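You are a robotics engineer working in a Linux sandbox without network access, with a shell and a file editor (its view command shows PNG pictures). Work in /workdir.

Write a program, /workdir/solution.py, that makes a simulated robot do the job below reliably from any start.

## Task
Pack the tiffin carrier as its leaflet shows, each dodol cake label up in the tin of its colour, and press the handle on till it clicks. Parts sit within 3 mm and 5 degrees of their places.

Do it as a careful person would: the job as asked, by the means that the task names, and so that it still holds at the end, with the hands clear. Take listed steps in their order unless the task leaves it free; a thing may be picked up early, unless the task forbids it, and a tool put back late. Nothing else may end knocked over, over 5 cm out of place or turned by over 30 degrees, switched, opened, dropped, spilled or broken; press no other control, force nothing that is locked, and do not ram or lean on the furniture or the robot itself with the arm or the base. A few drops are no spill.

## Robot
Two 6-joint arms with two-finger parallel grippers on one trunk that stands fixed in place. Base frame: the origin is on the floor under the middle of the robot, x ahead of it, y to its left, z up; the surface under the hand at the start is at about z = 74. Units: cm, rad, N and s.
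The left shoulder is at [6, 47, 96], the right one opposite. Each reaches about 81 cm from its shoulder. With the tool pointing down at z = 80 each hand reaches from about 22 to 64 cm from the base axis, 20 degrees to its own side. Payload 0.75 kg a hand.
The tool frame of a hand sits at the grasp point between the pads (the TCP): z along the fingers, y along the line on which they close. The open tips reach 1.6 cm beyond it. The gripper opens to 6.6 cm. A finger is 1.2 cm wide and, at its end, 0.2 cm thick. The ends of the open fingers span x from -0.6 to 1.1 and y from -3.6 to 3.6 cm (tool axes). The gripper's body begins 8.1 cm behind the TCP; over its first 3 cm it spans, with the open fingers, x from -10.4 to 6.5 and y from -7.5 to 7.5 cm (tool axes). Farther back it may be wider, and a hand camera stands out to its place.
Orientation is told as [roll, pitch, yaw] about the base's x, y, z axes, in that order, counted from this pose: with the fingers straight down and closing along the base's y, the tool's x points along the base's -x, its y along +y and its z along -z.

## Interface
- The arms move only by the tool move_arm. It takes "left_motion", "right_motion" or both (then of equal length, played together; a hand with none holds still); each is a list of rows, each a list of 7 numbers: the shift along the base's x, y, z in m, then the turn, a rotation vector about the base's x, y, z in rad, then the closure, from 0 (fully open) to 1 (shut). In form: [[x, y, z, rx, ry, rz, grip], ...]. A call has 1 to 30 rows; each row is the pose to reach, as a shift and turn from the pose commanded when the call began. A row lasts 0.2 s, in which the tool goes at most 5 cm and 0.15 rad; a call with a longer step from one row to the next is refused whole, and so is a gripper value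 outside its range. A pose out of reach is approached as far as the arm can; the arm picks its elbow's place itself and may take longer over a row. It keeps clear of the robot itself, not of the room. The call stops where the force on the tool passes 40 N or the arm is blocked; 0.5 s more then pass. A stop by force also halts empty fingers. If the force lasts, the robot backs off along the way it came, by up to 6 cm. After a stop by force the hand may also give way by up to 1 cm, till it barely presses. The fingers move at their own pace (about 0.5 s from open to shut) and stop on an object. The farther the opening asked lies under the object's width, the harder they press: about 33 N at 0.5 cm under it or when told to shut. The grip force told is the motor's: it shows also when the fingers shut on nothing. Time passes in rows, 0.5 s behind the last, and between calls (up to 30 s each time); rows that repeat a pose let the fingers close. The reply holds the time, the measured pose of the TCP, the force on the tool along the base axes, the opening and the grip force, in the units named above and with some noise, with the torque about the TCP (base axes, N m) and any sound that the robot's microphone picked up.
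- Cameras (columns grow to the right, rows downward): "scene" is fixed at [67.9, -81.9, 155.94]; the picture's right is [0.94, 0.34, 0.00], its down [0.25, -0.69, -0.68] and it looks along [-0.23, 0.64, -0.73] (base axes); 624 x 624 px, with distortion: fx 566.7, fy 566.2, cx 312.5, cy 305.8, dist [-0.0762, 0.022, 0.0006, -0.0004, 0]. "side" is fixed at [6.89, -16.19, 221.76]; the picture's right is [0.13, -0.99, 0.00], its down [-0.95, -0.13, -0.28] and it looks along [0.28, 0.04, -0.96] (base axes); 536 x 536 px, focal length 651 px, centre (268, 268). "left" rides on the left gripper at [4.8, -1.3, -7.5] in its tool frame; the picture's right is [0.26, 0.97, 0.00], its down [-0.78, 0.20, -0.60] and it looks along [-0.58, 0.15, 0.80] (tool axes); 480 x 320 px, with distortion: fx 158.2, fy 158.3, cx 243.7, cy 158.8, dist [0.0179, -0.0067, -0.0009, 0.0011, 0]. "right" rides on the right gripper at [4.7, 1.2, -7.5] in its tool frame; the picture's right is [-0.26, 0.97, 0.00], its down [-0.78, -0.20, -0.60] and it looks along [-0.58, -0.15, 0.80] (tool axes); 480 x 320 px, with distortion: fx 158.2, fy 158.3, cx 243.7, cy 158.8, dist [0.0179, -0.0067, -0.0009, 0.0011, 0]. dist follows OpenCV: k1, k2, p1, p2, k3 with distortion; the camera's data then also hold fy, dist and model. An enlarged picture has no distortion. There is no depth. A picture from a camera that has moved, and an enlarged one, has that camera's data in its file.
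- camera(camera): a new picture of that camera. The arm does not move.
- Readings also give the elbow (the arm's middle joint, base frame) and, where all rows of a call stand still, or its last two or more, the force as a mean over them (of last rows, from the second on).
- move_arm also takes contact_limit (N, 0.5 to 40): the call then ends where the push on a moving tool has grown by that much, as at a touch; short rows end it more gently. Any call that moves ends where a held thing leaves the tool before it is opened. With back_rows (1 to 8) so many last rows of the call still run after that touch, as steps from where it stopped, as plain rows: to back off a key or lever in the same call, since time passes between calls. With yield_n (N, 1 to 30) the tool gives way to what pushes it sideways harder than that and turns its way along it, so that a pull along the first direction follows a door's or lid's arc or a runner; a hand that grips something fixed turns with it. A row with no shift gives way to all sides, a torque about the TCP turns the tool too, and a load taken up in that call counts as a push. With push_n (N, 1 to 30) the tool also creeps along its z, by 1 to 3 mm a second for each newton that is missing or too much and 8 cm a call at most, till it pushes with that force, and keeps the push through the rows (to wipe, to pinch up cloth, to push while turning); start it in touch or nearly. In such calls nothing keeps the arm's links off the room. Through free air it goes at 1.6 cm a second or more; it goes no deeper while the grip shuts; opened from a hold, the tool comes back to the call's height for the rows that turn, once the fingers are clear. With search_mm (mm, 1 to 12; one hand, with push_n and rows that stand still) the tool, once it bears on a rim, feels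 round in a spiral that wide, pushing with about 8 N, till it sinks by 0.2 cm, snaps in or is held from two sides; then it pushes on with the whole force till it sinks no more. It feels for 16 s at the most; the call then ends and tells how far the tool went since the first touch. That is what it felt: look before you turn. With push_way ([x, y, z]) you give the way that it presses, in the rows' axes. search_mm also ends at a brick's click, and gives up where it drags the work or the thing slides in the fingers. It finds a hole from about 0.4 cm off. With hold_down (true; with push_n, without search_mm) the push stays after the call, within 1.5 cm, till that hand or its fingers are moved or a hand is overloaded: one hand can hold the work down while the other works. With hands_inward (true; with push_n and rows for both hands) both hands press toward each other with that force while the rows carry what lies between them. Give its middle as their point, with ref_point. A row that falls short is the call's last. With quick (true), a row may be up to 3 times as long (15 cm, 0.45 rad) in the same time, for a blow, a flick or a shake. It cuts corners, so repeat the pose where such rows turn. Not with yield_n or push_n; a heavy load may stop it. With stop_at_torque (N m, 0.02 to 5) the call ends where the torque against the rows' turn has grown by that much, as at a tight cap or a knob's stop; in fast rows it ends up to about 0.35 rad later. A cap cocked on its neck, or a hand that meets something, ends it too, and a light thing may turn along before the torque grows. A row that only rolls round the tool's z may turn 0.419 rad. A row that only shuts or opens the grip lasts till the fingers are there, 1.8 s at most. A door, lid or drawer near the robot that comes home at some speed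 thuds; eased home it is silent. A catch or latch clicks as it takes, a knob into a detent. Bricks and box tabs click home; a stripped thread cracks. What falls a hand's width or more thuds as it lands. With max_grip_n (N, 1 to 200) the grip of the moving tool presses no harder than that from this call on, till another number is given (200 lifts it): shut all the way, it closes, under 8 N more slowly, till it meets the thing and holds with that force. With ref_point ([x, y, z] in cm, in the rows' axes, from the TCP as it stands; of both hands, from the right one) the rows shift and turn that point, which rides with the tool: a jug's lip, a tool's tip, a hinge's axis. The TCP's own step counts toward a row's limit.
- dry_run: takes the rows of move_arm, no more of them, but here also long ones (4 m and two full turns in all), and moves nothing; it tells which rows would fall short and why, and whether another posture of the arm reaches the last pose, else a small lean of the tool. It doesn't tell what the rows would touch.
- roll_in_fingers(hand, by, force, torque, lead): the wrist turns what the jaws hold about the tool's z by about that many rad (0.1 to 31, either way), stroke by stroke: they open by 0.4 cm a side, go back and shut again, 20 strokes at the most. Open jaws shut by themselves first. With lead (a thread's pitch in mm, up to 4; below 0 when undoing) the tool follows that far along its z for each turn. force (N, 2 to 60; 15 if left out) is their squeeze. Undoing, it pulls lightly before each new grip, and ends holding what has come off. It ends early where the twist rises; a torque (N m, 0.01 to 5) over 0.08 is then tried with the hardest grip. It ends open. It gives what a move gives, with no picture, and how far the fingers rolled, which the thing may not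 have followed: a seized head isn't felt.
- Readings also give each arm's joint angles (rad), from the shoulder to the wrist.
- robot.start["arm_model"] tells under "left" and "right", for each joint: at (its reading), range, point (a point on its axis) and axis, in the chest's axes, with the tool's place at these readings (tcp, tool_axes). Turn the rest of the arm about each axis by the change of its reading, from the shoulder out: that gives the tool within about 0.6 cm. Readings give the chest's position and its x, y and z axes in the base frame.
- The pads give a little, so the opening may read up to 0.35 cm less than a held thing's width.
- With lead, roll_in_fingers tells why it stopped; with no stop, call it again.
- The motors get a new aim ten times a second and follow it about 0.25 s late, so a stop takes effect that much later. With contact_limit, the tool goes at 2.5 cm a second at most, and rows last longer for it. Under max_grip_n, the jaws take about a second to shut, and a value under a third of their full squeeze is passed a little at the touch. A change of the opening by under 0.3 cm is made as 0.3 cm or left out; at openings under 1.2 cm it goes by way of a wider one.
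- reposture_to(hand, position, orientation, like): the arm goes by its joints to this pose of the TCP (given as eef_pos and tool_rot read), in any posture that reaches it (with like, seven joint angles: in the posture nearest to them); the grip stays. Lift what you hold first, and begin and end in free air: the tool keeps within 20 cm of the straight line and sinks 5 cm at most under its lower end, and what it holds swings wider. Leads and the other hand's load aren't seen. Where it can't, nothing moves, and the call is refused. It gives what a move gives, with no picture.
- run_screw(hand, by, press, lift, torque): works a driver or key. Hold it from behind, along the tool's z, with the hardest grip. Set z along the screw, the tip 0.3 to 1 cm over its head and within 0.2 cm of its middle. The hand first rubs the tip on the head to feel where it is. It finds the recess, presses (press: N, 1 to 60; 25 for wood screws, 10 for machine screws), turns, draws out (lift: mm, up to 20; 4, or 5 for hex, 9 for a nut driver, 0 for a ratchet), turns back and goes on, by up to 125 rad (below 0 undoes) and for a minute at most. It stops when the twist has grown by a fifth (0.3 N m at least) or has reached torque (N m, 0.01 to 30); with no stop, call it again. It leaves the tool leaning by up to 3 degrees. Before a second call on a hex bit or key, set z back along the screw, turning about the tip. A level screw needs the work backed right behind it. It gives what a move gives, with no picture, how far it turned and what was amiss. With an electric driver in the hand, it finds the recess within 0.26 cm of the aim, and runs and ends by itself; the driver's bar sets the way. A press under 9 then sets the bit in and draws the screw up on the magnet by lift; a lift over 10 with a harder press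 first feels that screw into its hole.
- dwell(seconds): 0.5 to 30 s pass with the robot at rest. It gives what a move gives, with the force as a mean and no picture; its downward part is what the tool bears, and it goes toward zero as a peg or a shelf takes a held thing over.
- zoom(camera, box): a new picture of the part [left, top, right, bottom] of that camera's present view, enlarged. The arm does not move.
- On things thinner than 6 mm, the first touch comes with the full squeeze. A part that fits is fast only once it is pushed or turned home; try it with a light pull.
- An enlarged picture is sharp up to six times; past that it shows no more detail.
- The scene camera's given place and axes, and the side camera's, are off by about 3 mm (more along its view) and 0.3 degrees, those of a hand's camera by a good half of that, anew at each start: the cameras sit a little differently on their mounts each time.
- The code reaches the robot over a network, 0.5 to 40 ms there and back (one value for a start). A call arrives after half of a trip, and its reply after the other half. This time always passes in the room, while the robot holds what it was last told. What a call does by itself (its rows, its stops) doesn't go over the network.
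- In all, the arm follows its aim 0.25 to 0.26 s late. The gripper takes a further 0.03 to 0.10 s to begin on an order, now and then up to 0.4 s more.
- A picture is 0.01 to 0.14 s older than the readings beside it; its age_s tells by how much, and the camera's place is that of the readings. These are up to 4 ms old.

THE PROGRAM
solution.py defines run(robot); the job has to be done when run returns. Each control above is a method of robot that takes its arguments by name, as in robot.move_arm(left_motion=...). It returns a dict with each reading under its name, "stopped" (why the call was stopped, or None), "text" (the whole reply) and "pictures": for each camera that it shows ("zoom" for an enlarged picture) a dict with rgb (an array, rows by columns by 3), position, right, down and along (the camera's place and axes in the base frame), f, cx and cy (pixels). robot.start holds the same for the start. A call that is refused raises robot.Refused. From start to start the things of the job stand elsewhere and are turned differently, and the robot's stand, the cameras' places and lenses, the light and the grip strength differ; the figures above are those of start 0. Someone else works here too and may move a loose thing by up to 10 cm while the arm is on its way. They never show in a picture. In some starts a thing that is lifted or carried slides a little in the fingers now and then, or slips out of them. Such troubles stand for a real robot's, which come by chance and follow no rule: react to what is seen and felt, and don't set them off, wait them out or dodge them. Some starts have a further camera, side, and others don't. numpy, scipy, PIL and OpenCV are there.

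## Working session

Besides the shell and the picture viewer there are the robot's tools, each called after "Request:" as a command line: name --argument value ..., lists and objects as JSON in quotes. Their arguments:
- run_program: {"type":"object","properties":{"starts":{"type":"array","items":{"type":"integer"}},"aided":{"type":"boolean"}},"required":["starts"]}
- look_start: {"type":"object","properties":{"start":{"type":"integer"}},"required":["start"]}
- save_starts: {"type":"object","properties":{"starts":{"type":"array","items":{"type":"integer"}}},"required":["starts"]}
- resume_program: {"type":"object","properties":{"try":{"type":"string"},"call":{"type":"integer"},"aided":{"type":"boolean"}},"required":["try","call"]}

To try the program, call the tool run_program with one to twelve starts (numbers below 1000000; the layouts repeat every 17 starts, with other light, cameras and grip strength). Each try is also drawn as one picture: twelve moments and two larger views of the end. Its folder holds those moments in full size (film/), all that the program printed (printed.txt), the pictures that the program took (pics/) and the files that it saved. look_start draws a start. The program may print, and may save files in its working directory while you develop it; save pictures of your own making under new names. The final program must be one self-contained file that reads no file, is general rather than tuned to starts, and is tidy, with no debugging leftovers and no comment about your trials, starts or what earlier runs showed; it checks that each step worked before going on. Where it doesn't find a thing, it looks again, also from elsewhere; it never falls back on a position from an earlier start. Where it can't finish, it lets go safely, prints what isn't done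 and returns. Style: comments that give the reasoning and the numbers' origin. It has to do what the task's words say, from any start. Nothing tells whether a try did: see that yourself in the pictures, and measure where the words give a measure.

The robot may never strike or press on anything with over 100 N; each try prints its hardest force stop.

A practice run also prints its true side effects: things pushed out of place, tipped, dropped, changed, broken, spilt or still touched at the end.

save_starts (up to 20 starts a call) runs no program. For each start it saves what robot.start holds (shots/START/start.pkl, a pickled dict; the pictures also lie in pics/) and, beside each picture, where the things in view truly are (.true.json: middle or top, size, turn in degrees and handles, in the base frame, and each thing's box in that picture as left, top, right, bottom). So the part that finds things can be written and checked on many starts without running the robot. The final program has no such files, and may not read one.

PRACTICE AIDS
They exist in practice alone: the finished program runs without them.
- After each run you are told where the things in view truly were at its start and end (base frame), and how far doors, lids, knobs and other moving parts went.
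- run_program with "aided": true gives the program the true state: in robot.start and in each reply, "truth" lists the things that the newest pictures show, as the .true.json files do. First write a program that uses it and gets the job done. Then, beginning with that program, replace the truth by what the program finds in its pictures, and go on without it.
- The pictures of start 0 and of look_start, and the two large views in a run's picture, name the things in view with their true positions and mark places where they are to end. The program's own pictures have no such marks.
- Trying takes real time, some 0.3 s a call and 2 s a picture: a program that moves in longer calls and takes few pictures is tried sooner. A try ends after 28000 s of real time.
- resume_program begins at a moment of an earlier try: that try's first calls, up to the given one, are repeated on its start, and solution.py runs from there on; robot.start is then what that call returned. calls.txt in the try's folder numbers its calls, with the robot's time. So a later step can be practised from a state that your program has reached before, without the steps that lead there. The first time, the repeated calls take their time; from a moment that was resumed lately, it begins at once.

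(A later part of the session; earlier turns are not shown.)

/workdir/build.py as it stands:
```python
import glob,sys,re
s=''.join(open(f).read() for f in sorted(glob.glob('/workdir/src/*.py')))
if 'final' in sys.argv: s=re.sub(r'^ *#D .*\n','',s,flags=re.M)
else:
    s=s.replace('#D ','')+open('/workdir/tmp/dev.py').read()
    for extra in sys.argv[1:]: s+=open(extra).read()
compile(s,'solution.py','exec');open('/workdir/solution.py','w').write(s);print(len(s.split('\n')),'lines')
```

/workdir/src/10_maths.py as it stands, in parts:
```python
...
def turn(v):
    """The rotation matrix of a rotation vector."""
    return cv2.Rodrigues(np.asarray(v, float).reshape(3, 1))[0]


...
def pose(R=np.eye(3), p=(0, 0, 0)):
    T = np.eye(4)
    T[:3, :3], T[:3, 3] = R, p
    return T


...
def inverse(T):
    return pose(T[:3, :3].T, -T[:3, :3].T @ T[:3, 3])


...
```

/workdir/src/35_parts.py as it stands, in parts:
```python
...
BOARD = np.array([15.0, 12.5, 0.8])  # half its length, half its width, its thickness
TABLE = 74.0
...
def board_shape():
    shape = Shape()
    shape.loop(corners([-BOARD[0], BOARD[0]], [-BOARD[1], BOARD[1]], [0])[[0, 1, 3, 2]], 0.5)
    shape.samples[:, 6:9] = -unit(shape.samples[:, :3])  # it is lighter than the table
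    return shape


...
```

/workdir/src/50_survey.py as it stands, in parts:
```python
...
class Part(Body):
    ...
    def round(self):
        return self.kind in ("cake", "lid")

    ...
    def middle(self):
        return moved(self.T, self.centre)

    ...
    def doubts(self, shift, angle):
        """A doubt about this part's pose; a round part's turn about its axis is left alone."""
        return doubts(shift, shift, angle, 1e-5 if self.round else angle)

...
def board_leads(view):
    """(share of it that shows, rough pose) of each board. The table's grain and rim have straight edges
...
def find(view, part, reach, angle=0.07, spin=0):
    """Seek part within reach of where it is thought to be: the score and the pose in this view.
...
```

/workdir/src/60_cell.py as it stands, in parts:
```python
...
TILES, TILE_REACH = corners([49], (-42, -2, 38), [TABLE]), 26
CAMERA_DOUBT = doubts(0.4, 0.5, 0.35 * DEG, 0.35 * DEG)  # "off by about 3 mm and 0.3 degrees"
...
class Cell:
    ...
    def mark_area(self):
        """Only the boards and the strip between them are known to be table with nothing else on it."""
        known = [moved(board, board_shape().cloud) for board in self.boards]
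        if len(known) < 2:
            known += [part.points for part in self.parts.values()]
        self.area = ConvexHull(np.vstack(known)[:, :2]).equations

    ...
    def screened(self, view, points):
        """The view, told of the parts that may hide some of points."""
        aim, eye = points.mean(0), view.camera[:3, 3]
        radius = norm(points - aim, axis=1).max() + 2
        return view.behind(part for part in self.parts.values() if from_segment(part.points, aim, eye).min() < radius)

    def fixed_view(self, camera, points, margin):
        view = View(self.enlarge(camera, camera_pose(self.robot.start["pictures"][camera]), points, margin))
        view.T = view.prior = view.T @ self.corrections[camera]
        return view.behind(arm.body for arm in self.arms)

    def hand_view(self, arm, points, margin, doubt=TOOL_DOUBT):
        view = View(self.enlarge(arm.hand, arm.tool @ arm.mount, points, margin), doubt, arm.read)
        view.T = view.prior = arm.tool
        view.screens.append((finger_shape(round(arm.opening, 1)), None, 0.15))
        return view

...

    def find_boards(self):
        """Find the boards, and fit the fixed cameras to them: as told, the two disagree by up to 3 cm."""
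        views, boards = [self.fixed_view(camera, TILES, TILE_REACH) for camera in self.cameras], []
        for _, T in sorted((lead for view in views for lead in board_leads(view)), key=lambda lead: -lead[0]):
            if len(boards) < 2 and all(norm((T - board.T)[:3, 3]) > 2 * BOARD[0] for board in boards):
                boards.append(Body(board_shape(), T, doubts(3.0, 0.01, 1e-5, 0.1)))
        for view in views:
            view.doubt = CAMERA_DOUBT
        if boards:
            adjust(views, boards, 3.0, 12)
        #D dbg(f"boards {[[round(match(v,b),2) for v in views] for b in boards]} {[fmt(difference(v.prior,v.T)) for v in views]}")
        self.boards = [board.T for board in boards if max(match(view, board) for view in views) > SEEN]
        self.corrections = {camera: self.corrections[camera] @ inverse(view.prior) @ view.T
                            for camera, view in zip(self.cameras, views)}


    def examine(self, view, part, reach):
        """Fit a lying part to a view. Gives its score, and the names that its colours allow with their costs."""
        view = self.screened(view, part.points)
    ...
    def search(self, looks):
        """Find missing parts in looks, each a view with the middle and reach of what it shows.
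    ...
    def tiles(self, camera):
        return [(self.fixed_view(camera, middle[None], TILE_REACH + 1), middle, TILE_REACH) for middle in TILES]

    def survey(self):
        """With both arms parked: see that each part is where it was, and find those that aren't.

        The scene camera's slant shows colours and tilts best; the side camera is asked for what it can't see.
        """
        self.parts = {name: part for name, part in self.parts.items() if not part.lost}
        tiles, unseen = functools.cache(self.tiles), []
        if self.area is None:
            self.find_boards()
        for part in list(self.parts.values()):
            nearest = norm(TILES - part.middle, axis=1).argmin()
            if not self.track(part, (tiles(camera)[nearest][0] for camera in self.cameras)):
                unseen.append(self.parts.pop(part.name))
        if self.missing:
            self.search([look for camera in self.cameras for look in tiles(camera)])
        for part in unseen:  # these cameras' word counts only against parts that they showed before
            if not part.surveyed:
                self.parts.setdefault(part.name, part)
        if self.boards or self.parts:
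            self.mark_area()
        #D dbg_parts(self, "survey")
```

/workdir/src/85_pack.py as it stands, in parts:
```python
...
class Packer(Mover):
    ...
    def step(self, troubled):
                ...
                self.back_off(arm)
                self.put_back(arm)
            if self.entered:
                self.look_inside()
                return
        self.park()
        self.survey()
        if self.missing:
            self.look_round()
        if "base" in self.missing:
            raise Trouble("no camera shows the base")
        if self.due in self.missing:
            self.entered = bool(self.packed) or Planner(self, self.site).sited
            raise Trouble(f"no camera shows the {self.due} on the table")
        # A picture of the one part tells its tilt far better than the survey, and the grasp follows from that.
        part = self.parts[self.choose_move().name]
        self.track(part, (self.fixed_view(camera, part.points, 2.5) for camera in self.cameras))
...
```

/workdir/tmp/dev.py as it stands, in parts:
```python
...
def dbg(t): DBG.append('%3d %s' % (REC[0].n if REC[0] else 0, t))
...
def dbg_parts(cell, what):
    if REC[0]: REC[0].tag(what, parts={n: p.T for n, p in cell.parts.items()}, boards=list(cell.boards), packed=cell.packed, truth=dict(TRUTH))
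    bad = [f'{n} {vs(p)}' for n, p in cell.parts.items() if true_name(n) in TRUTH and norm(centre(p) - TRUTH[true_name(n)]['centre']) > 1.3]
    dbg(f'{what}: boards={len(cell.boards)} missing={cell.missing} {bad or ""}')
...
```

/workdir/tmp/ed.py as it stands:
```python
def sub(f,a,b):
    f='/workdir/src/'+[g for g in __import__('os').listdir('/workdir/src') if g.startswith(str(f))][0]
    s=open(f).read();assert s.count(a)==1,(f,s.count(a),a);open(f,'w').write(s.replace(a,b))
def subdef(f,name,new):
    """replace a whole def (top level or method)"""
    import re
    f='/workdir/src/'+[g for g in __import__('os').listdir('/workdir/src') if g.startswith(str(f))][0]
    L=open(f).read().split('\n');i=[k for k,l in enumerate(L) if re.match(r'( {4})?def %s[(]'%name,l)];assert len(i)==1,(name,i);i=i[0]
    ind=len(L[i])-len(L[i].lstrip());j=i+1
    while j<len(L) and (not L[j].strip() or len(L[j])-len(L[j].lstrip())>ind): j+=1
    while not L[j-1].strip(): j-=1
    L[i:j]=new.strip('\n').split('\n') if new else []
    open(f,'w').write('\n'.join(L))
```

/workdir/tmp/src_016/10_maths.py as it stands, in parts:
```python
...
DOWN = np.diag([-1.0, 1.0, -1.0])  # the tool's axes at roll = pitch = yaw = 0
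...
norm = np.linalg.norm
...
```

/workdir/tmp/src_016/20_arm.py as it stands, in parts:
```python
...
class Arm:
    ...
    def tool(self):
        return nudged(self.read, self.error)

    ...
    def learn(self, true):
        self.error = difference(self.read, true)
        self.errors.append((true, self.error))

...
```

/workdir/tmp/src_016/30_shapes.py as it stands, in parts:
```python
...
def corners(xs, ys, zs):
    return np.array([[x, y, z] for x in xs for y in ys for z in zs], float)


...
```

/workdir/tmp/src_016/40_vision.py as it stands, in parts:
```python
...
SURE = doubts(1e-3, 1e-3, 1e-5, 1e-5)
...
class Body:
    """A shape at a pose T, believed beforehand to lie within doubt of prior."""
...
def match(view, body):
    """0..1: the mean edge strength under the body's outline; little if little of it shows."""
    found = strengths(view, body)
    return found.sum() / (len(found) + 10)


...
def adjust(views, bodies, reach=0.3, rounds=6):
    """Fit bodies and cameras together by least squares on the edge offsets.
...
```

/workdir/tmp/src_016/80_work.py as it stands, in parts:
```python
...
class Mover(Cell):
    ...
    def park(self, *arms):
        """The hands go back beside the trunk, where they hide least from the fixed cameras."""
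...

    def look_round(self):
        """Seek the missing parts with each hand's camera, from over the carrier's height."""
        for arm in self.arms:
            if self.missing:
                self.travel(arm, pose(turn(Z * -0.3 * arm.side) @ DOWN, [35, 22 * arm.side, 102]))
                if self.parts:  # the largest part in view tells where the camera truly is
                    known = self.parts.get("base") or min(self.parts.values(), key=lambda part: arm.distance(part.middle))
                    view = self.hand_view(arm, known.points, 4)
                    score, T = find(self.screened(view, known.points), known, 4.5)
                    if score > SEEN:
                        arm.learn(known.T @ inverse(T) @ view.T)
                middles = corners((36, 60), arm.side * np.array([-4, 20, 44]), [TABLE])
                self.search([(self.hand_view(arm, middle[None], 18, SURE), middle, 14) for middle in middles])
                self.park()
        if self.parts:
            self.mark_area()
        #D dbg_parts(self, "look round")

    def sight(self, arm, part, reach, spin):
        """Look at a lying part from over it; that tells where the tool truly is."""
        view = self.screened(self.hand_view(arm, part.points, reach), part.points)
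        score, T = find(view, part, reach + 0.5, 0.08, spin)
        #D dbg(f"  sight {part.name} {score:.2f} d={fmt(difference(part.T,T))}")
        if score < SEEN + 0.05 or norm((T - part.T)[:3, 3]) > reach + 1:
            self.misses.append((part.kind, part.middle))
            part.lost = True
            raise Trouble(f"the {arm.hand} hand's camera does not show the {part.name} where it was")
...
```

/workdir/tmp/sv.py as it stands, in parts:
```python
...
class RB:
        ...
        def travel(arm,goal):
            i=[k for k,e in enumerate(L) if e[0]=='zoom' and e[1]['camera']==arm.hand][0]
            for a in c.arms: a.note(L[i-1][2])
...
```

Request:
save_starts --starts '[77123,150001,233456,310987,402222,498765,555001,612345,700007,765432,801234,876543,912000,954321,999999,31415,27182,16180,8888,123456]'

```text
shots/77123: start.pkl, pics/000_scene.true.json, pics/000_right.true.json, pics/000_left.true.json, pics/000_side.true.json
shots/150001: start.pkl, pics/000_scene.true.json, pics/000_right.true.json, pics/000_left.true.json, pics/000_side.true.json
shots/233456: start.pkl, pics/000_scene.true.json, pics/000_right.true.json, pics/000_left.true.json, pics/000_side.true.json
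shots/310987: start.pkl, pics/000_scene.true.json, pics/000_right.true.json, pics/000_left.true.json, pics/000_side.true.json
shots/402222: start.pkl, pics/000_scene.true.json, pics/000_right.true.json, pics/000_left.true.json, pics/000_side.true.json
shots/498765: start.pkl, pics/000_scene.true.json, pics/000_right.true.json, pics/000_left.true.json, pics/000_side.true.json
shots/555001: start.pkl, pics/000_scene.true.json, pics/000_right.true.json, pics/000_left.true.json, pics/000_side.true.json
shots/612345: start.pkl, pics/000_scene.true.json, pics/000_right.true.json, pics/000_left.true.json, pics/000_side.true.json
shots/700007: start.pkl, pics/000_scene.true.json, pics/000_right.true.json, pics/000_left.true.json, pics/000_side.true.json
shots/765432: start.pkl, pics/000_scene.true.json, pics/000_right.true.json, pics/000_left.true.json, pics/000_side.true.json
shots/801234: start.pkl, pics/000_scene.true.json, pics/000_right.true.json, pics/000_left.true.json, pics/000_side.true.json
shots/876543: start.pkl, pics/000_scene.true.json, pics/000_right.true.json, pics/000_left.true.json, pics/000_side.true.json
shots/912000: start.pkl, pics/000_scene.true.json, pics/000_right.true.json, pics/000_left.true.json, pics/000_side.true.json
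shots/954321: start.pkl, pics/000_scene.true.json, pics/000_right.true.json, pics/000_left.true.json, pics/000_side.true.json
shots/999999: start.pkl, pics/000_scene.true.json, pics/000_right.true.json, pics/000_left.true.json, pics/000_side.true.json
shots/31415: start.pkl, pics/000_scene.true.json, pics/000_right.true.json, pics/000_left.true.json, pics/000_side.true.json
shots/27182: start.pkl, pics/000_scene.true.json, pics/000_right.true.json, pics/000_left.true.json, pics/000_side.true.json
shots/16180: start.pkl, pics/000_scene.true.json, pics/000_right.true.json, pics/000_left.true.json, pics/000_side.true.json
shots/8888: start.pkl, pics/000_scene.true.json, pics/000_right.true.json, pics/000_left.true.json, pics/000_side.true.json
shots/123456: start.pkl, pics/000_scene.true.json, pics/000_right.true.json, pics/000_left.true.json, pics/000_side.true.json
```

```bash
cd /workdir/tmp; cat > e1.py <<'E'
from ed import *
subdef(80,'look_round','''
    def look_round(self):
        """Seek the missing parts from elsewhere: with the fixed cameras past an arm in a new place,
        and with that hand's camera from over the carrier's height."""
        for (y, yaw), arm in itertools.product(((46, 0), (22, -0.3)), self.arms):
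            if self.missing:
                self.travel(arm, pose(turn(Z * yaw * arm.side) @ DOWN, [35, y * arm.side, 102]))
                if len(self.boards) < 2:
                    self.find_boards()
                self.search([look for camera in self.cameras for look in self.tiles(camera)])
                if self.missing and self.parts:
                    self.search_by_hand(arm)
                self.park()
        self.mark_area()
        #D dbg_parts(self, "look round")

    def search_by_hand(self, arm):
        """The nearest known part tells where the camera truly is; without that, its word is too rough."""
        known = min(self.parts.values(), key=lambda part: norm(part.middle - arm.tool[:3, 3]))
        view = self.hand_view(arm, known.points, 4)
        score, T = find(self.screened(view, known.points), known, 4.5)
        if score > known.sizes.least:
            arm.learn(known.T @ inverse(T) @ view.T)
            middles = corners((36, 60), arm.tool[1, 3] + np.array([-24, 0, 24]), [TABLE])
            self.search([(self.hand_view(arm, middle[None], 18, SURE), middle, 14) for middle in middles])
''')
subdef(60,'find_boards','''
    def find_boards(self):
        """Find the boards, and fit the fixed cameras to them: as told, the two disagree by up to 3 cm."""
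        views, boards = [self.fixed_view(camera, TILES, TILE_REACH) for camera in self.cameras], []
        found = sorted((lead for view in views for lead in board_leads(view)), key=lambda lead: -lead[0])
        for T in self.boards + [T for _, T in found]:
            if len(boards) < 2 and all(norm((T - board.T)[:3, 3]) > 2 * BOARD[0] for board in boards):
                boards.append(Body(board_shape(), T, doubts(3.0, 0.01, 1e-5, 0.1)))
        if not boards:
            return
        for view in views:
            view.doubt = CAMERA_DOUBT
        adjust(views, boards, 3.0, 12)
        #D dbg(f"boards {[[round(float(match(v,b)),2) for v in views] for b in boards]}")
        self.boards += [board.T for board in boards[len(self.boards):] if max(match(view, board) for view in views) > 0.45]
        for camera, view in zip(self.cameras, views):
            self.corrections[camera] = self.corrections[camera] @ inverse(view.prior) @ view.T
''')
sub(60,'''boards.append(Body(board_shape(), T, doubts(3.0, 0.01, 1e-5, 0.1)))''','''known = len(boards) < len(self.boards)
                boards.append(Body(board_shape(), T, SURE if known else doubts(3.0, 0.01, 1e-5, 0.1)))''')
sub(60,'''        if self.boards or self.parts:
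            self.mark_area()
''','''        self.mark_area()
''')
sub(60,'''        self.area = ConvexHull(np.vstack(known)[:, :2]).equations''','''        if known:
            self.area = ConvexHull(np.vstack(known)[:, :2]).equations''')
sub(60,'''        if self.area is None:
            self.find_boards()''','''        if not self.boards:
            self.find_boards()''')
E
python e1.py; cd ..; python build.py; cat tmp/s.py
```

```text
2395 lines
# s.py RUNPREFIX : compact summary of the debug logs
import sys,glob,re
for d in sorted(glob.glob(f'/workdir/runs/{sys.argv[1]}*')):
    out=[];W=[];G=[]
    try: lines=open(d+'/dbg.txt').readlines()
    except OSError: print(d,'no log');continue
    for l in lines:
        l=re.sub(r' +',' ',l.strip());t=l.split(' ')
        if len(t)<2: continue
        if t[1]=='MOVE':
            m=re.match(r'(\d+) MOVE (.*) (\w)\w+ final=(\w)\w+ lean=(\d+)',l);nm=m[2];nm=''.join(w[0] for w in nm.split()) if ' ' in nm else nm
            out.append(f"{nm.upper() if m[4]=='T' else nm+'/'+m[3]}");W=[];G=[]
        elif t[1]=='gate': G.append(t[2])
        elif t[1]=='DONE':
            m=re.search(r'true\[(\S+) (\S+) (\S+) t(\d+)',l)
            out[-1]+=':%d'%len(G)+('<%d>'%round(10*(float(m[1])**2+float(m[2])**2)**.5) if m else '')+('!z%s t%s'%(m[3],m[4]) if m and (abs(float(m[3]))>.25 or int(m[4])>2) else '')
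        elif t[1]=='press': out.append('p%s%s'%(t[2],'*'*int(t[3])))
        elif t[1]=='##' and ('snap' in l or 'left the tool' in l): pass
        elif t[1] in('TROUBLE','##','NOTE','untracked') or 'Error' in l or t[1]=='look' or (t[1]=='survey:' and not l.endswith('missing=[]')): out.append('\n  '+l.replace('TROUBLE the ','T ').replace('out of reach, approached as far as the arm can','oor')[:110]+'\n  ')
        elif t[1]=='cpu': out.append('n='+t[0])
    print(d.split('start')[-1],'|',re.sub(r'\n  \s*\n','\n',' '.join(out)))
```

Request:
run_program --starts '[101,103,104,106,107,5012,5030,5033]' --aided true

```text
start 101: the program ran to its end; ended at 1251 s after 834 calls; force stops 0; side effects: none; picture: runs/018_start101/film.png
truly, at the start (base frame, cm): green tiffin tin middle [49.8, -7.9, 83.9], turned -104.0 degrees; green dodol cake middle [33.5, -48.3, 76.1], turned 51.0 degrees; yellow tiffin tin middle [72.1, 29.0, 76.2], turned -158.0 degrees; yellow dodol cake middle [32.6, -17.9, 75.3], turned 146.0 degrees; red tiffin tin middle [35.1, 33.8, 77.0], turned 178.0 degrees; red dodol cake middle [35.7, -33.4, 76.1], turned -38.0 degrees; purple tiffin tin middle [44.3, 8.0, 76.9], turned -168.0 degrees; purple dodol cake middle [54.4, -22.2, 75.8], turned -134.0 degrees; tiffin lid middle [46.8, -40.9, 76.2], turned -90.0 degrees; tiffin handle middle [63.1, -34.8, 75.7], turned -153.0 degrees; tiffin cake board middle [47.3, -36.4, 74.4], turned -90.0 degrees; tiffin tin board middle [45.0, 22.1, 74.4], turned -82.0 degrees
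truly, at the end (base frame, cm): green tiffin tin middle [50.1, -29.8, 84.7], turned -156.0 degrees; green dodol cake middle [50.1, -29.7, 76.5], turned 37.0 degrees; yellow tiffin tin middle [50.1, -29.7, 81.0], turned 23.0 degrees; yellow dodol cake middle [50.1, -29.8, 80.5], turned 86.0 degrees; red tiffin tin middle [50.0, -29.8, 85.0], turned 23.0 degrees; red dodol cake middle [50.0, -29.7, 84.5], turned -107.0 degrees; purple tiffin tin middle [50.0, -29.7, 89.0], turned -156.0 degrees; purple dodol cake middle [50.0, -29.6, 88.5], turned 131.0 degrees; tiffin lid middle [50.0, -29.7, 92.0], turned -85.0 degrees; tiffin handle middle [50.1, -29.8, 95.9], turned -157.0 degrees
Packed the green cake.
Packed the yellow tin.
Packed the yellow cake.
Packed the red tin.
Packed the red cake.
Packed the purple tin.
Packed the purple cake.
Packed the lid.
Packed the handle.
Not done: the handle lies 9 mm beside and -1 mm over its place, tilted by 6 degrees.

start 103: the program ran to its end; ended at 1565 s after 978 calls; force stops 1, the hardest at 40 N; side effects: none; picture: runs/018_start103/film.png
truly, at the start (base frame, cm): green tiffin tin middle [44.5, -2.0, 83.9], turned -90.0 degrees; green dodol cake middle [28.6, -43.6, 76.1], turned -33.0 degrees; yellow tiffin tin middle [55.0, 35.6, 77.0], turned -178.0 degrees; yellow dodol cake middle [29.7, -7.7, 75.3], turned 176.0 degrees; red tiffin tin middle [37.4, 34.5, 77.0], turned -8.0 degrees; red dodol cake middle [44.1, -22.1, 76.1], turned -77.0 degrees; purple tiffin tin middle [53.9, 16.3, 77.0], turned -149.0 degrees; purple dodol cake middle [30.0, 2.1, 75.3], turned -23.0 degrees; tiffin lid middle [51.6, -37.4, 76.2], turned -166.0 degrees; tiffin handle middle [56.8, -10.3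, 75.0], turned 127.0 degrees; tiffin tin board middle [44.1, 25.6, 74.4], turned -89.0 degrees; tiffin cake board middle [41.6, -32.0, 74.4], turned -90.0 degrees
truly, at the end (base frame, cm): green tiffin tin middle [50.1, -37.8, 84.7], turned -145.0 degrees; green dodol cake middle [50.0, -37.9, 76.5], turned -51.0 degrees; yellow tiffin tin middle [50.0, -37.8, 81.0], turned 34.0 degrees; yellow dodol cake middle [50.2, -37.9, 80.5], turned 118.0 degrees; red tiffin tin middle [50.0, -37.8, 85.0], turned 35.0 degrees; red dodol cake middle [50.4, -38.1, 84.5], turned -135.0 degrees; purple tiffin tin middle [50.0, -37.8, 89.0], turned -145.0 degrees; purple dodol cake middle [50.4, -38.3, 88.5], turned -115.0 degrees; tiffin lid middle [49.9, -37.7, 92.0], turned 135.0 degrees; tiffin handle middle [50.1, -37.8, 96.1], turned -145.0 degrees; tiffin cake board middle [42.0, -32.3, 74.4], turned -90.0 degrees
Packed the green cake.
Packed the yellow tin.
Packed the yellow cake.
Packed the red tin.
Packed the red cake.
Packed the purple tin.
Setback: the right arm stopped in row 3 (right hand): the force on the tool passed its limit at 40 N (the readings are from after the stop); the commanded pose is now the measured one.
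Packed the purple cake.
Setback: the right arm stopped in row 5 (right hand): the held thing left the tool; the commanded pose is now the measured one.
Packed the lid.
Setback: the fingers shut to 1.38 cm, so not on the handle.
Setback: the fingers shut to 1.4 cm, so not on the handle.
Setback: the fingers shut to 1.38 cm, so not on the handle.
Setback: the fingers shut to 1.38 cm, so not on the handle.
Setback: the fingers shut to 1.38 cm, so not on the handle.
Not done: the purple cake lies 16 mm beside and -4 mm over its place, tilted by 1 degrees.
Not done: the handle is not packed.

start 104: the program ran to its end; ended at 1389 s after 833 calls; force stops 0; side effects: none; picture: runs/018_start104/film.png
truly, at the start (base frame, cm): green tiffin tin middle [55.6, -7.6, 83.9], turned -77.0 degrees; green dodol cake middle [39.0, -52.8, 75.8], turned 112.0 degrees; yellow tiffin tin middle [56.5, 32.1, 77.0], turned -90.0 degrees; yellow dodol cake middle [54.2, -19.3, 75.3], turned -12.0 degrees; red tiffin tin middle [40.8, 28.9, 77.0], turned 87.0 degrees; red dodol cake middle [62.8, -35.9, 76.1], turned 15.0 degrees; purple tiffin tin middle [40.6, 2.3, 76.2], turned -11.0 degrees; purple dodol cake middle [40.1, -40.8, 76.1], turned 96.0 degrees; tiffin lid middle [52.1, -52.1, 76.0], turned -167.0 degrees; tiffin handle middle [42.4, -15.6, 75.0], turned -87.0 degrees; tiffin tin board middle [53.1, 24.0, 74.4], turned -90.0 degrees
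truly, at the end (base frame, cm): green tiffin tin middle [54.5, -34.0, 84.7], turned -166.0 degrees; green dodol cake middle [54.5, -34.1, 76.5], turned 31.0 degrees; yellow tiffin tin middle [54.5, -34.1, 81.0], turned -166.0 degrees; yellow dodol cake middle [54.5, -34.1, 80.5], turned -67.0 degrees; red tiffin tin middle [54.4, -34.1, 85.0], turned 14.0 degrees; red dodol cake middle [54.4, -34.0, 84.5], turned -78.0 degrees; purple tiffin tin middle [54.4, -34.0, 89.0], turned -166.0 degrees; purple dodol cake middle [54.5, -34.0, 88.5], turned 113.0 degrees; tiffin lid middle [54.4, -34.0, 92.0], turned -133.0 degrees; tiffin handle middle [54.5, -34.0, 95.9], turned -167.0 degrees
Packed the green cake.
Packed the yellow tin.
Packed the yellow cake.
Packed the red tin.
Setback: the right arm stopped in row 7 (right hand): the held thing left the tool; the commanded pose is now the measured one.
Packed the red cake.
Setback: the right arm stopped in row 6 (right hand): the held thing left the tool; the commanded pose is now the measured one.
Setback: the right arm stopped in row 5 (right hand): the held thing left the tool; the commanded pose is now the measured one.
Packed the purple tin.
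Packed the purple cake.
Packed the lid.
Packed the handle.
Not done: the handle lies 6 mm beside and -0 mm over its place, tilted by 5 degrees.

start 106: the program ran to its end; ended at 1986 s after 1373 calls; force stops 0; side effects: none; picture: runs/018_start106/film.png
truly, at the start (base frame, cm): green tiffin tin middle [49.3, 0.7, 83.9], turned -79.0 degrees; green dodol cake middle [57.0, -27.5, 76.1], turned 55.0 degrees; yellow tiffin tin middle [59.4, 30.3, 77.0], turned -76.0 degrees; yellow dodol cake middle [31.6, -23.2, 75.9], turned -171.0 degrees; red tiffin tin middle [35.4, 34.3, 77.0], turned 90.0 degrees; red dodol cake middle [45.5, -18.6, 76.1], turned -105.0 degrees; purple tiffin tin middle [36.0, 12.6, 76.2], turned -98.0 degrees; purple dodol cake middle [34.8, -1.1, 75.3], turned -102.0 degrees; tiffin lid middle [45.2, -38.1, 76.2], turned -119.0 degrees; tiffin handle middle [58.8, -14.3, 75.7], turned -157.0 degrees; tiffin tin board middle [46.6, 33.5, 74.4], turned -90.0 degrees; tiffin cake board middle [47.1, -26.2, 74.4], turned -95.0 degrees
truly, at the end (base frame, cm): green tiffin tin middle [54.1, -33.6, 84.7], turned -148.0 degrees; green dodol cake middle [54.3, -33.7, 76.5], turned 11.0 degrees; yellow tiffin tin middle [54.2, -33.5, 81.0], turned -148.0 degrees; yellow dodol cake middle [54.3, -33.6, 80.5], turned 149.0 degrees; red tiffin tin middle [54.2, -33.4, 85.0], turned 50.0 degrees; red dodol cake middle [54.2, -33.5, 84.5], turned -128.0 degrees; purple tiffin tin middle [54.2, -33.5, 89.0], turned -128.0 degrees; purple dodol cake middle [54.2, -33.5, 88.5], turned -146.0 degrees; tiffin lid middle [54.2, -33.6, 92.0], turned -169.0 degrees; tiffin handle middle [54.2, -33.6, 95.9], turned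 -148.0 degrees
Packed the green cake.
Setback: the yellow tin does not line up with the carrier.
Setback: the yellow tin is turned otherwise than the survey showed.
Packed the yellow tin.
Packed the yellow cake.
Packed the red tin.
Packed the red cake.
Setback: the hands' cameras lost sight of the purple tin.
Setback: the purple tin does not line up with the carrier.
Packed the purple tin.
Packed the purple cake.
Setback: the right arm stopped in row 7 (right hand): the held thing left the tool; the commanded pose is now the measured one.
Packed the lid.
Packed the handle.

start 107: the program ran to its end; ended at 1067 s after 653 calls; force stops 1, the hardest at 43 N; side effects: none; picture: runs/018_start107/film.png
truly, at the start (base frame, cm): green tiffin tin middle [45.5, -2.3, 83.9], turned -103.0 degrees; green dodol cake middle [32.5, -51.9, 75.3], turned 149.0 degrees; yellow tiffin tin middle [47.2, 37.1, 77.0], turned 142.0 degrees; yellow dodol cake middle [57.3, -5.7, 75.3], turned -174.0 degrees; red tiffin tin middle [32.3, 31.9, 77.0], turned -90.0 degrees; red dodol cake middle [36.4, -23.2, 76.1], turned 24.0 degrees; purple tiffin tin middle [38.1, 15.5, 77.0], turned 58.0 degrees; purple dodol cake middle [45.4, -28.1, 76.1], turned 17.0 degrees; tiffin lid middle [40.3, -38.1, 76.2], turned -99.0 degrees; tiffin handle middle [56.0, -36.5, 75.7], turned -80.0 degrees; tiffin tin board middle [41.5, 26.4, 74.4], turned -90.0 degrees; tiffin cake board middle [41.5, -33.7, 74.4], turned -99.0 degrees
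truly, at the end (base frame, cm): green tiffin tin middle [42.3, -15.0, 83.9], turned -159.0 degrees; green dodol cake middle [42.4, -14.9, 75.7], turned 150.0 degrees; yellow tiffin tin middle [42.3, -15.0, 80.2], turned 20.0 degrees; yellow dodol cake middle [42.3, -15.0, 79.7], turned -46.0 degrees; red tiffin tin middle [42.3, -15.0, 84.2], turned -159.0 degrees; purple tiffin tin middle [42.3, -15.0, 88.2], turned 23.0 degrees; purple dodol cake middle [42.3, -14.9, 87.7], turned -3.0 degrees; tiffin lid middle [42.3, -15.0, 91.2], turned -75.0 degrees; tiffin handle middle [42.3, -15.0, 95.1], turned -159.0 degrees; tiffin tin board middle [41.5, 26.4, 74.4], turned -90.0 degrees
Setback: the right arm stopped in row 4 (right hand): the force on the tool passed its limit at 43 N (the readings are from after the stop); the commanded pose is now the measured one.
Packed the green cake.
Packed the yellow tin.
Packed the yellow cake.
Packed the red tin.
Packed the red cake.
Packed the purple tin.
Packed the purple cake.
Packed the lid.
Packed the handle.

start 5012: the program ran to its end; ended at 1103 s after 681 calls; force stops 0; side effects: none; picture: runs/018_start5012/film.png
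truly, at the start (base frame, cm): green tiffin tin middle [50.7, -0.2, 83.9], turned -98.0 degrees; green dodol cake middle [45.1, -53.5, 75.3], turned 136.0 degrees; yellow tiffin tin middle [59.7, 39.2, 77.0], turned 136.0 degrees; yellow dodol cake middle [60.9, -16.8, 75.8], turned 19.0 degrees; red tiffin tin middle [41.7, 33.1, 77.0], turned -133.0 degrees; red dodol cake middle [48.4, -39.9, 76.1], turned 5.0 degrees; purple tiffin tin middle [46.4, 15.7, 77.0], turned -66.0 degrees; purple dodol cake middle [33.9, -16.4, 75.8], turned 115.0 degrees; tiffin lid middle [61.0, -36.3, 76.2], turned -63.0 degrees; tiffin handle middle [46.5, -12.0, 75.0], turned -174.0 degrees; tiffin tin board middle [47.4, 26.8, 74.4], turned -87.0 degrees; stirrer pan middle [68.0, -61.5, 77.6], turned -90.0 degrees
truly, at the end (base frame, cm): green tiffin tin middle [50.8, -25.2, 84.7], turned -141.0 degrees; green dodol cake middle [50.8, -25.3, 76.5], turned 149.0 degrees; yellow tiffin tin middle [50.7, -25.2, 81.0], turned 39.0 degrees; yellow dodol cake middle [50.8, -25.3, 80.5], turned -7.0 degrees; red tiffin tin middle [50.8, -25.3, 85.0], turned -140.0 degrees; red dodol cake middle [50.9, -25.3, 84.5], turned -1.0 degrees; purple tiffin tin middle [50.9, -25.2, 89.0], turned -140.0 degrees; purple dodol cake middle [50.8, -25.2, 88.5], turned 95.0 degrees; tiffin lid middle [50.8, -25.1, 92.0], turned -5.0 degrees; tiffin handle middle [50.8, -25.2, 95.9], turned -141.0 degrees
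Packed the green cake.
Packed the yellow tin.
Packed the yellow cake.
Setback: the left hand's camera does not show the red tin where it was.
Packed the red tin.
Packed the red cake.
Packed the purple tin.
Packed the purple cake.
Packed the lid.
Packed the handle.

start 5030: the program ran to its end; ended at 551 s after 339 calls; force stops 5, the hardest at 43 N; side effects: none; picture: runs/018_start5030/film.png
truly, at the start (base frame, cm): green tiffin tin middle [45.3, -5.1, 83.9], turned -103.0 degrees; green dodol cake middle [28.3, -37.8, 76.0], turned -89.0 degrees; yellow tiffin tin middle [67.4, 26.2, 76.2], turned -18.0 degrees; yellow dodol cake middle [57.4, -0.9, 75.3], turned 104.0 degrees; red tiffin tin middle [32.7, 31.7, 77.0], turned -14.0 degrees; red dodol cake middle [30.4, -4.2, 75.3], turned -177.0 degrees; purple tiffin tin middle [39.2, 16.2, 77.0], turned 150.0 degrees; purple dodol cake middle [31.1, -51.9, 75.9], turned 38.0 degrees; tiffin lid middle [43.5, -44.7, 76.2], turned -89.0 degrees; tiffin handle middle [50.8, -26.0, 75.8], turned 88.0 degrees; tiffin tin board middle [43.6, 23.3, 74.4], turned -89.0 degrees
truly, at the end (base frame, cm): green tiffin tin middle [46.6, -31.2, 84.7], turned -172.0 degrees; green dodol cake middle [46.6, -31.2, 76.5], turned -72.0 degrees; yellow tiffin tin middle [46.6, -31.3, 81.0], turned -172.0 degrees; yellow dodol cake middle [55.4, 0.2, 75.3], turned 98.0 degrees; red tiffin tin middle [32.7, 31.7, 77.0], turned -14.0 degrees; red dodol cake middle [30.4, -4.2, 75.3], turned -177.0 degrees; purple tiffin tin middle [39.2, 16.2, 77.0], turned 150.0 degrees; purple dodol cake middle [31.1, -52.0, 75.9], turned 38.0 degrees; tiffin lid middle [43.5, -44.8, 76.2], turned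 -89.0 degrees; tiffin handle middle [32.0, -22.5, 75.0], turned -1.0 degrees; tiffin tin board middle [43.6, 23.3, 74.4], turned -89.0 degrees
Packed the green cake.
Packed the yellow tin.
Setback: the right arm stopped in row 2 (right hand): the force on the tool passed its limit at 43 N (the readings are from after the stop); the commanded pose is now the measured one.
Setback: the left hand's camera does not show the yellow cake where it was.
Setback: the right arm stopped in row 4 (right hand): the force on the tool passed its limit at 41 N (the readings are from after the stop); the commanded pose is now the measured one.
Setback: the right arm stopped in row 7 (right hand): the force on the tool passed its limit at 40 N (the readings are from after the stop); the commanded pose is now the measured one.
Setback: the right arm stopped in row 6 (right hand): the force on the tool passed its limit at 40 N (the readings are from after the stop); the commanded pose is now the measured one.
Not done: the yellow cake is not packed.
Not done: the red tin is not packed.
Not done: the red cake is not packed.
Not done: the purple tin is not packed.
Not done: the purple cake is not packed.
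Not done: the lid is not packed.
Not done: the handle is not packed.

start 5033: the program ran to its end; ended at 1113 s after 697 calls; force stops 0; side effects: none; picture: runs/018_start5033/film.png
truly, at the start (base frame, cm): green tiffin tin middle [44.5, -2.0, 83.9], turned -90.0 degrees; green dodol cake middle [28.6, -43.7, 76.1], turned -33.0 degrees; yellow tiffin tin middle [55.0, 35.6, 77.0], turned -178.0 degrees; yellow dodol cake middle [29.7, -7.7, 75.3], turned 176.0 degrees; red tiffin tin middle [37.4, 34.4, 77.0], turned -8.0 degrees; red dodol cake middle [44.1, -22.1, 76.1], turned -77.0 degrees; purple tiffin tin middle [53.9, 16.2, 77.0], turned -149.0 degrees; purple dodol cake middle [30.1, 2.1, 75.3], turned -23.0 degrees; tiffin lid middle [51.6, -37.4, 76.2], turned -166.0 degrees; tiffin handle middle [56.8, -10.4, 75.0], turned 127.0 degrees; tiffin tin board middle [44.1, 25.6, 74.4], turned -89.0 degrees; tiffin cake board middle [41.6, -32.0, 74.4], turned -90.0 degrees
truly, at the end (base frame, cm): green tiffin tin middle [49.9, -34.2, 84.7], turned 36.0 degrees; green dodol cake middle [49.9, -34.1, 76.5], turned -35.0 degrees; yellow tiffin tin middle [49.9, -34.1, 81.0], turned 36.0 degrees; yellow dodol cake middle [49.9, -34.1, 80.5], turned 116.0 degrees; red tiffin tin middle [49.9, -34.1, 85.0], turned 35.0 degrees; red dodol cake middle [49.9, -34.1, 84.5], turned -137.0 degrees; purple tiffin tin middle [49.8, -34.1, 89.0], turned -144.0 degrees; purple dodol cake middle [49.8, -34.1, 88.5], turned -65.0 degrees; tiffin lid middle [49.7, -34.1, 92.0], turned -165.0 degrees; tiffin handle middle [49.9, -34.2, 95.9], turned -144.0 degrees; tiffin tin board middle [44.1, 25.6, 74.4], turned -89.0 degrees
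Setback: the right arm stopped in row 6 (right hand): the held thing left the tool; the commanded pose is now the measured one.
Packed the green cake.
Packed the yellow tin.
Packed the yellow cake.
Packed the red tin.
Packed the red cake.
Packed the purple tin.
Packed the purple cake.
Packed the lid.
Packed the handle.
Not done: the handle lies 10 mm beside and -2 mm over its place, tilted by 11 degrees.
```

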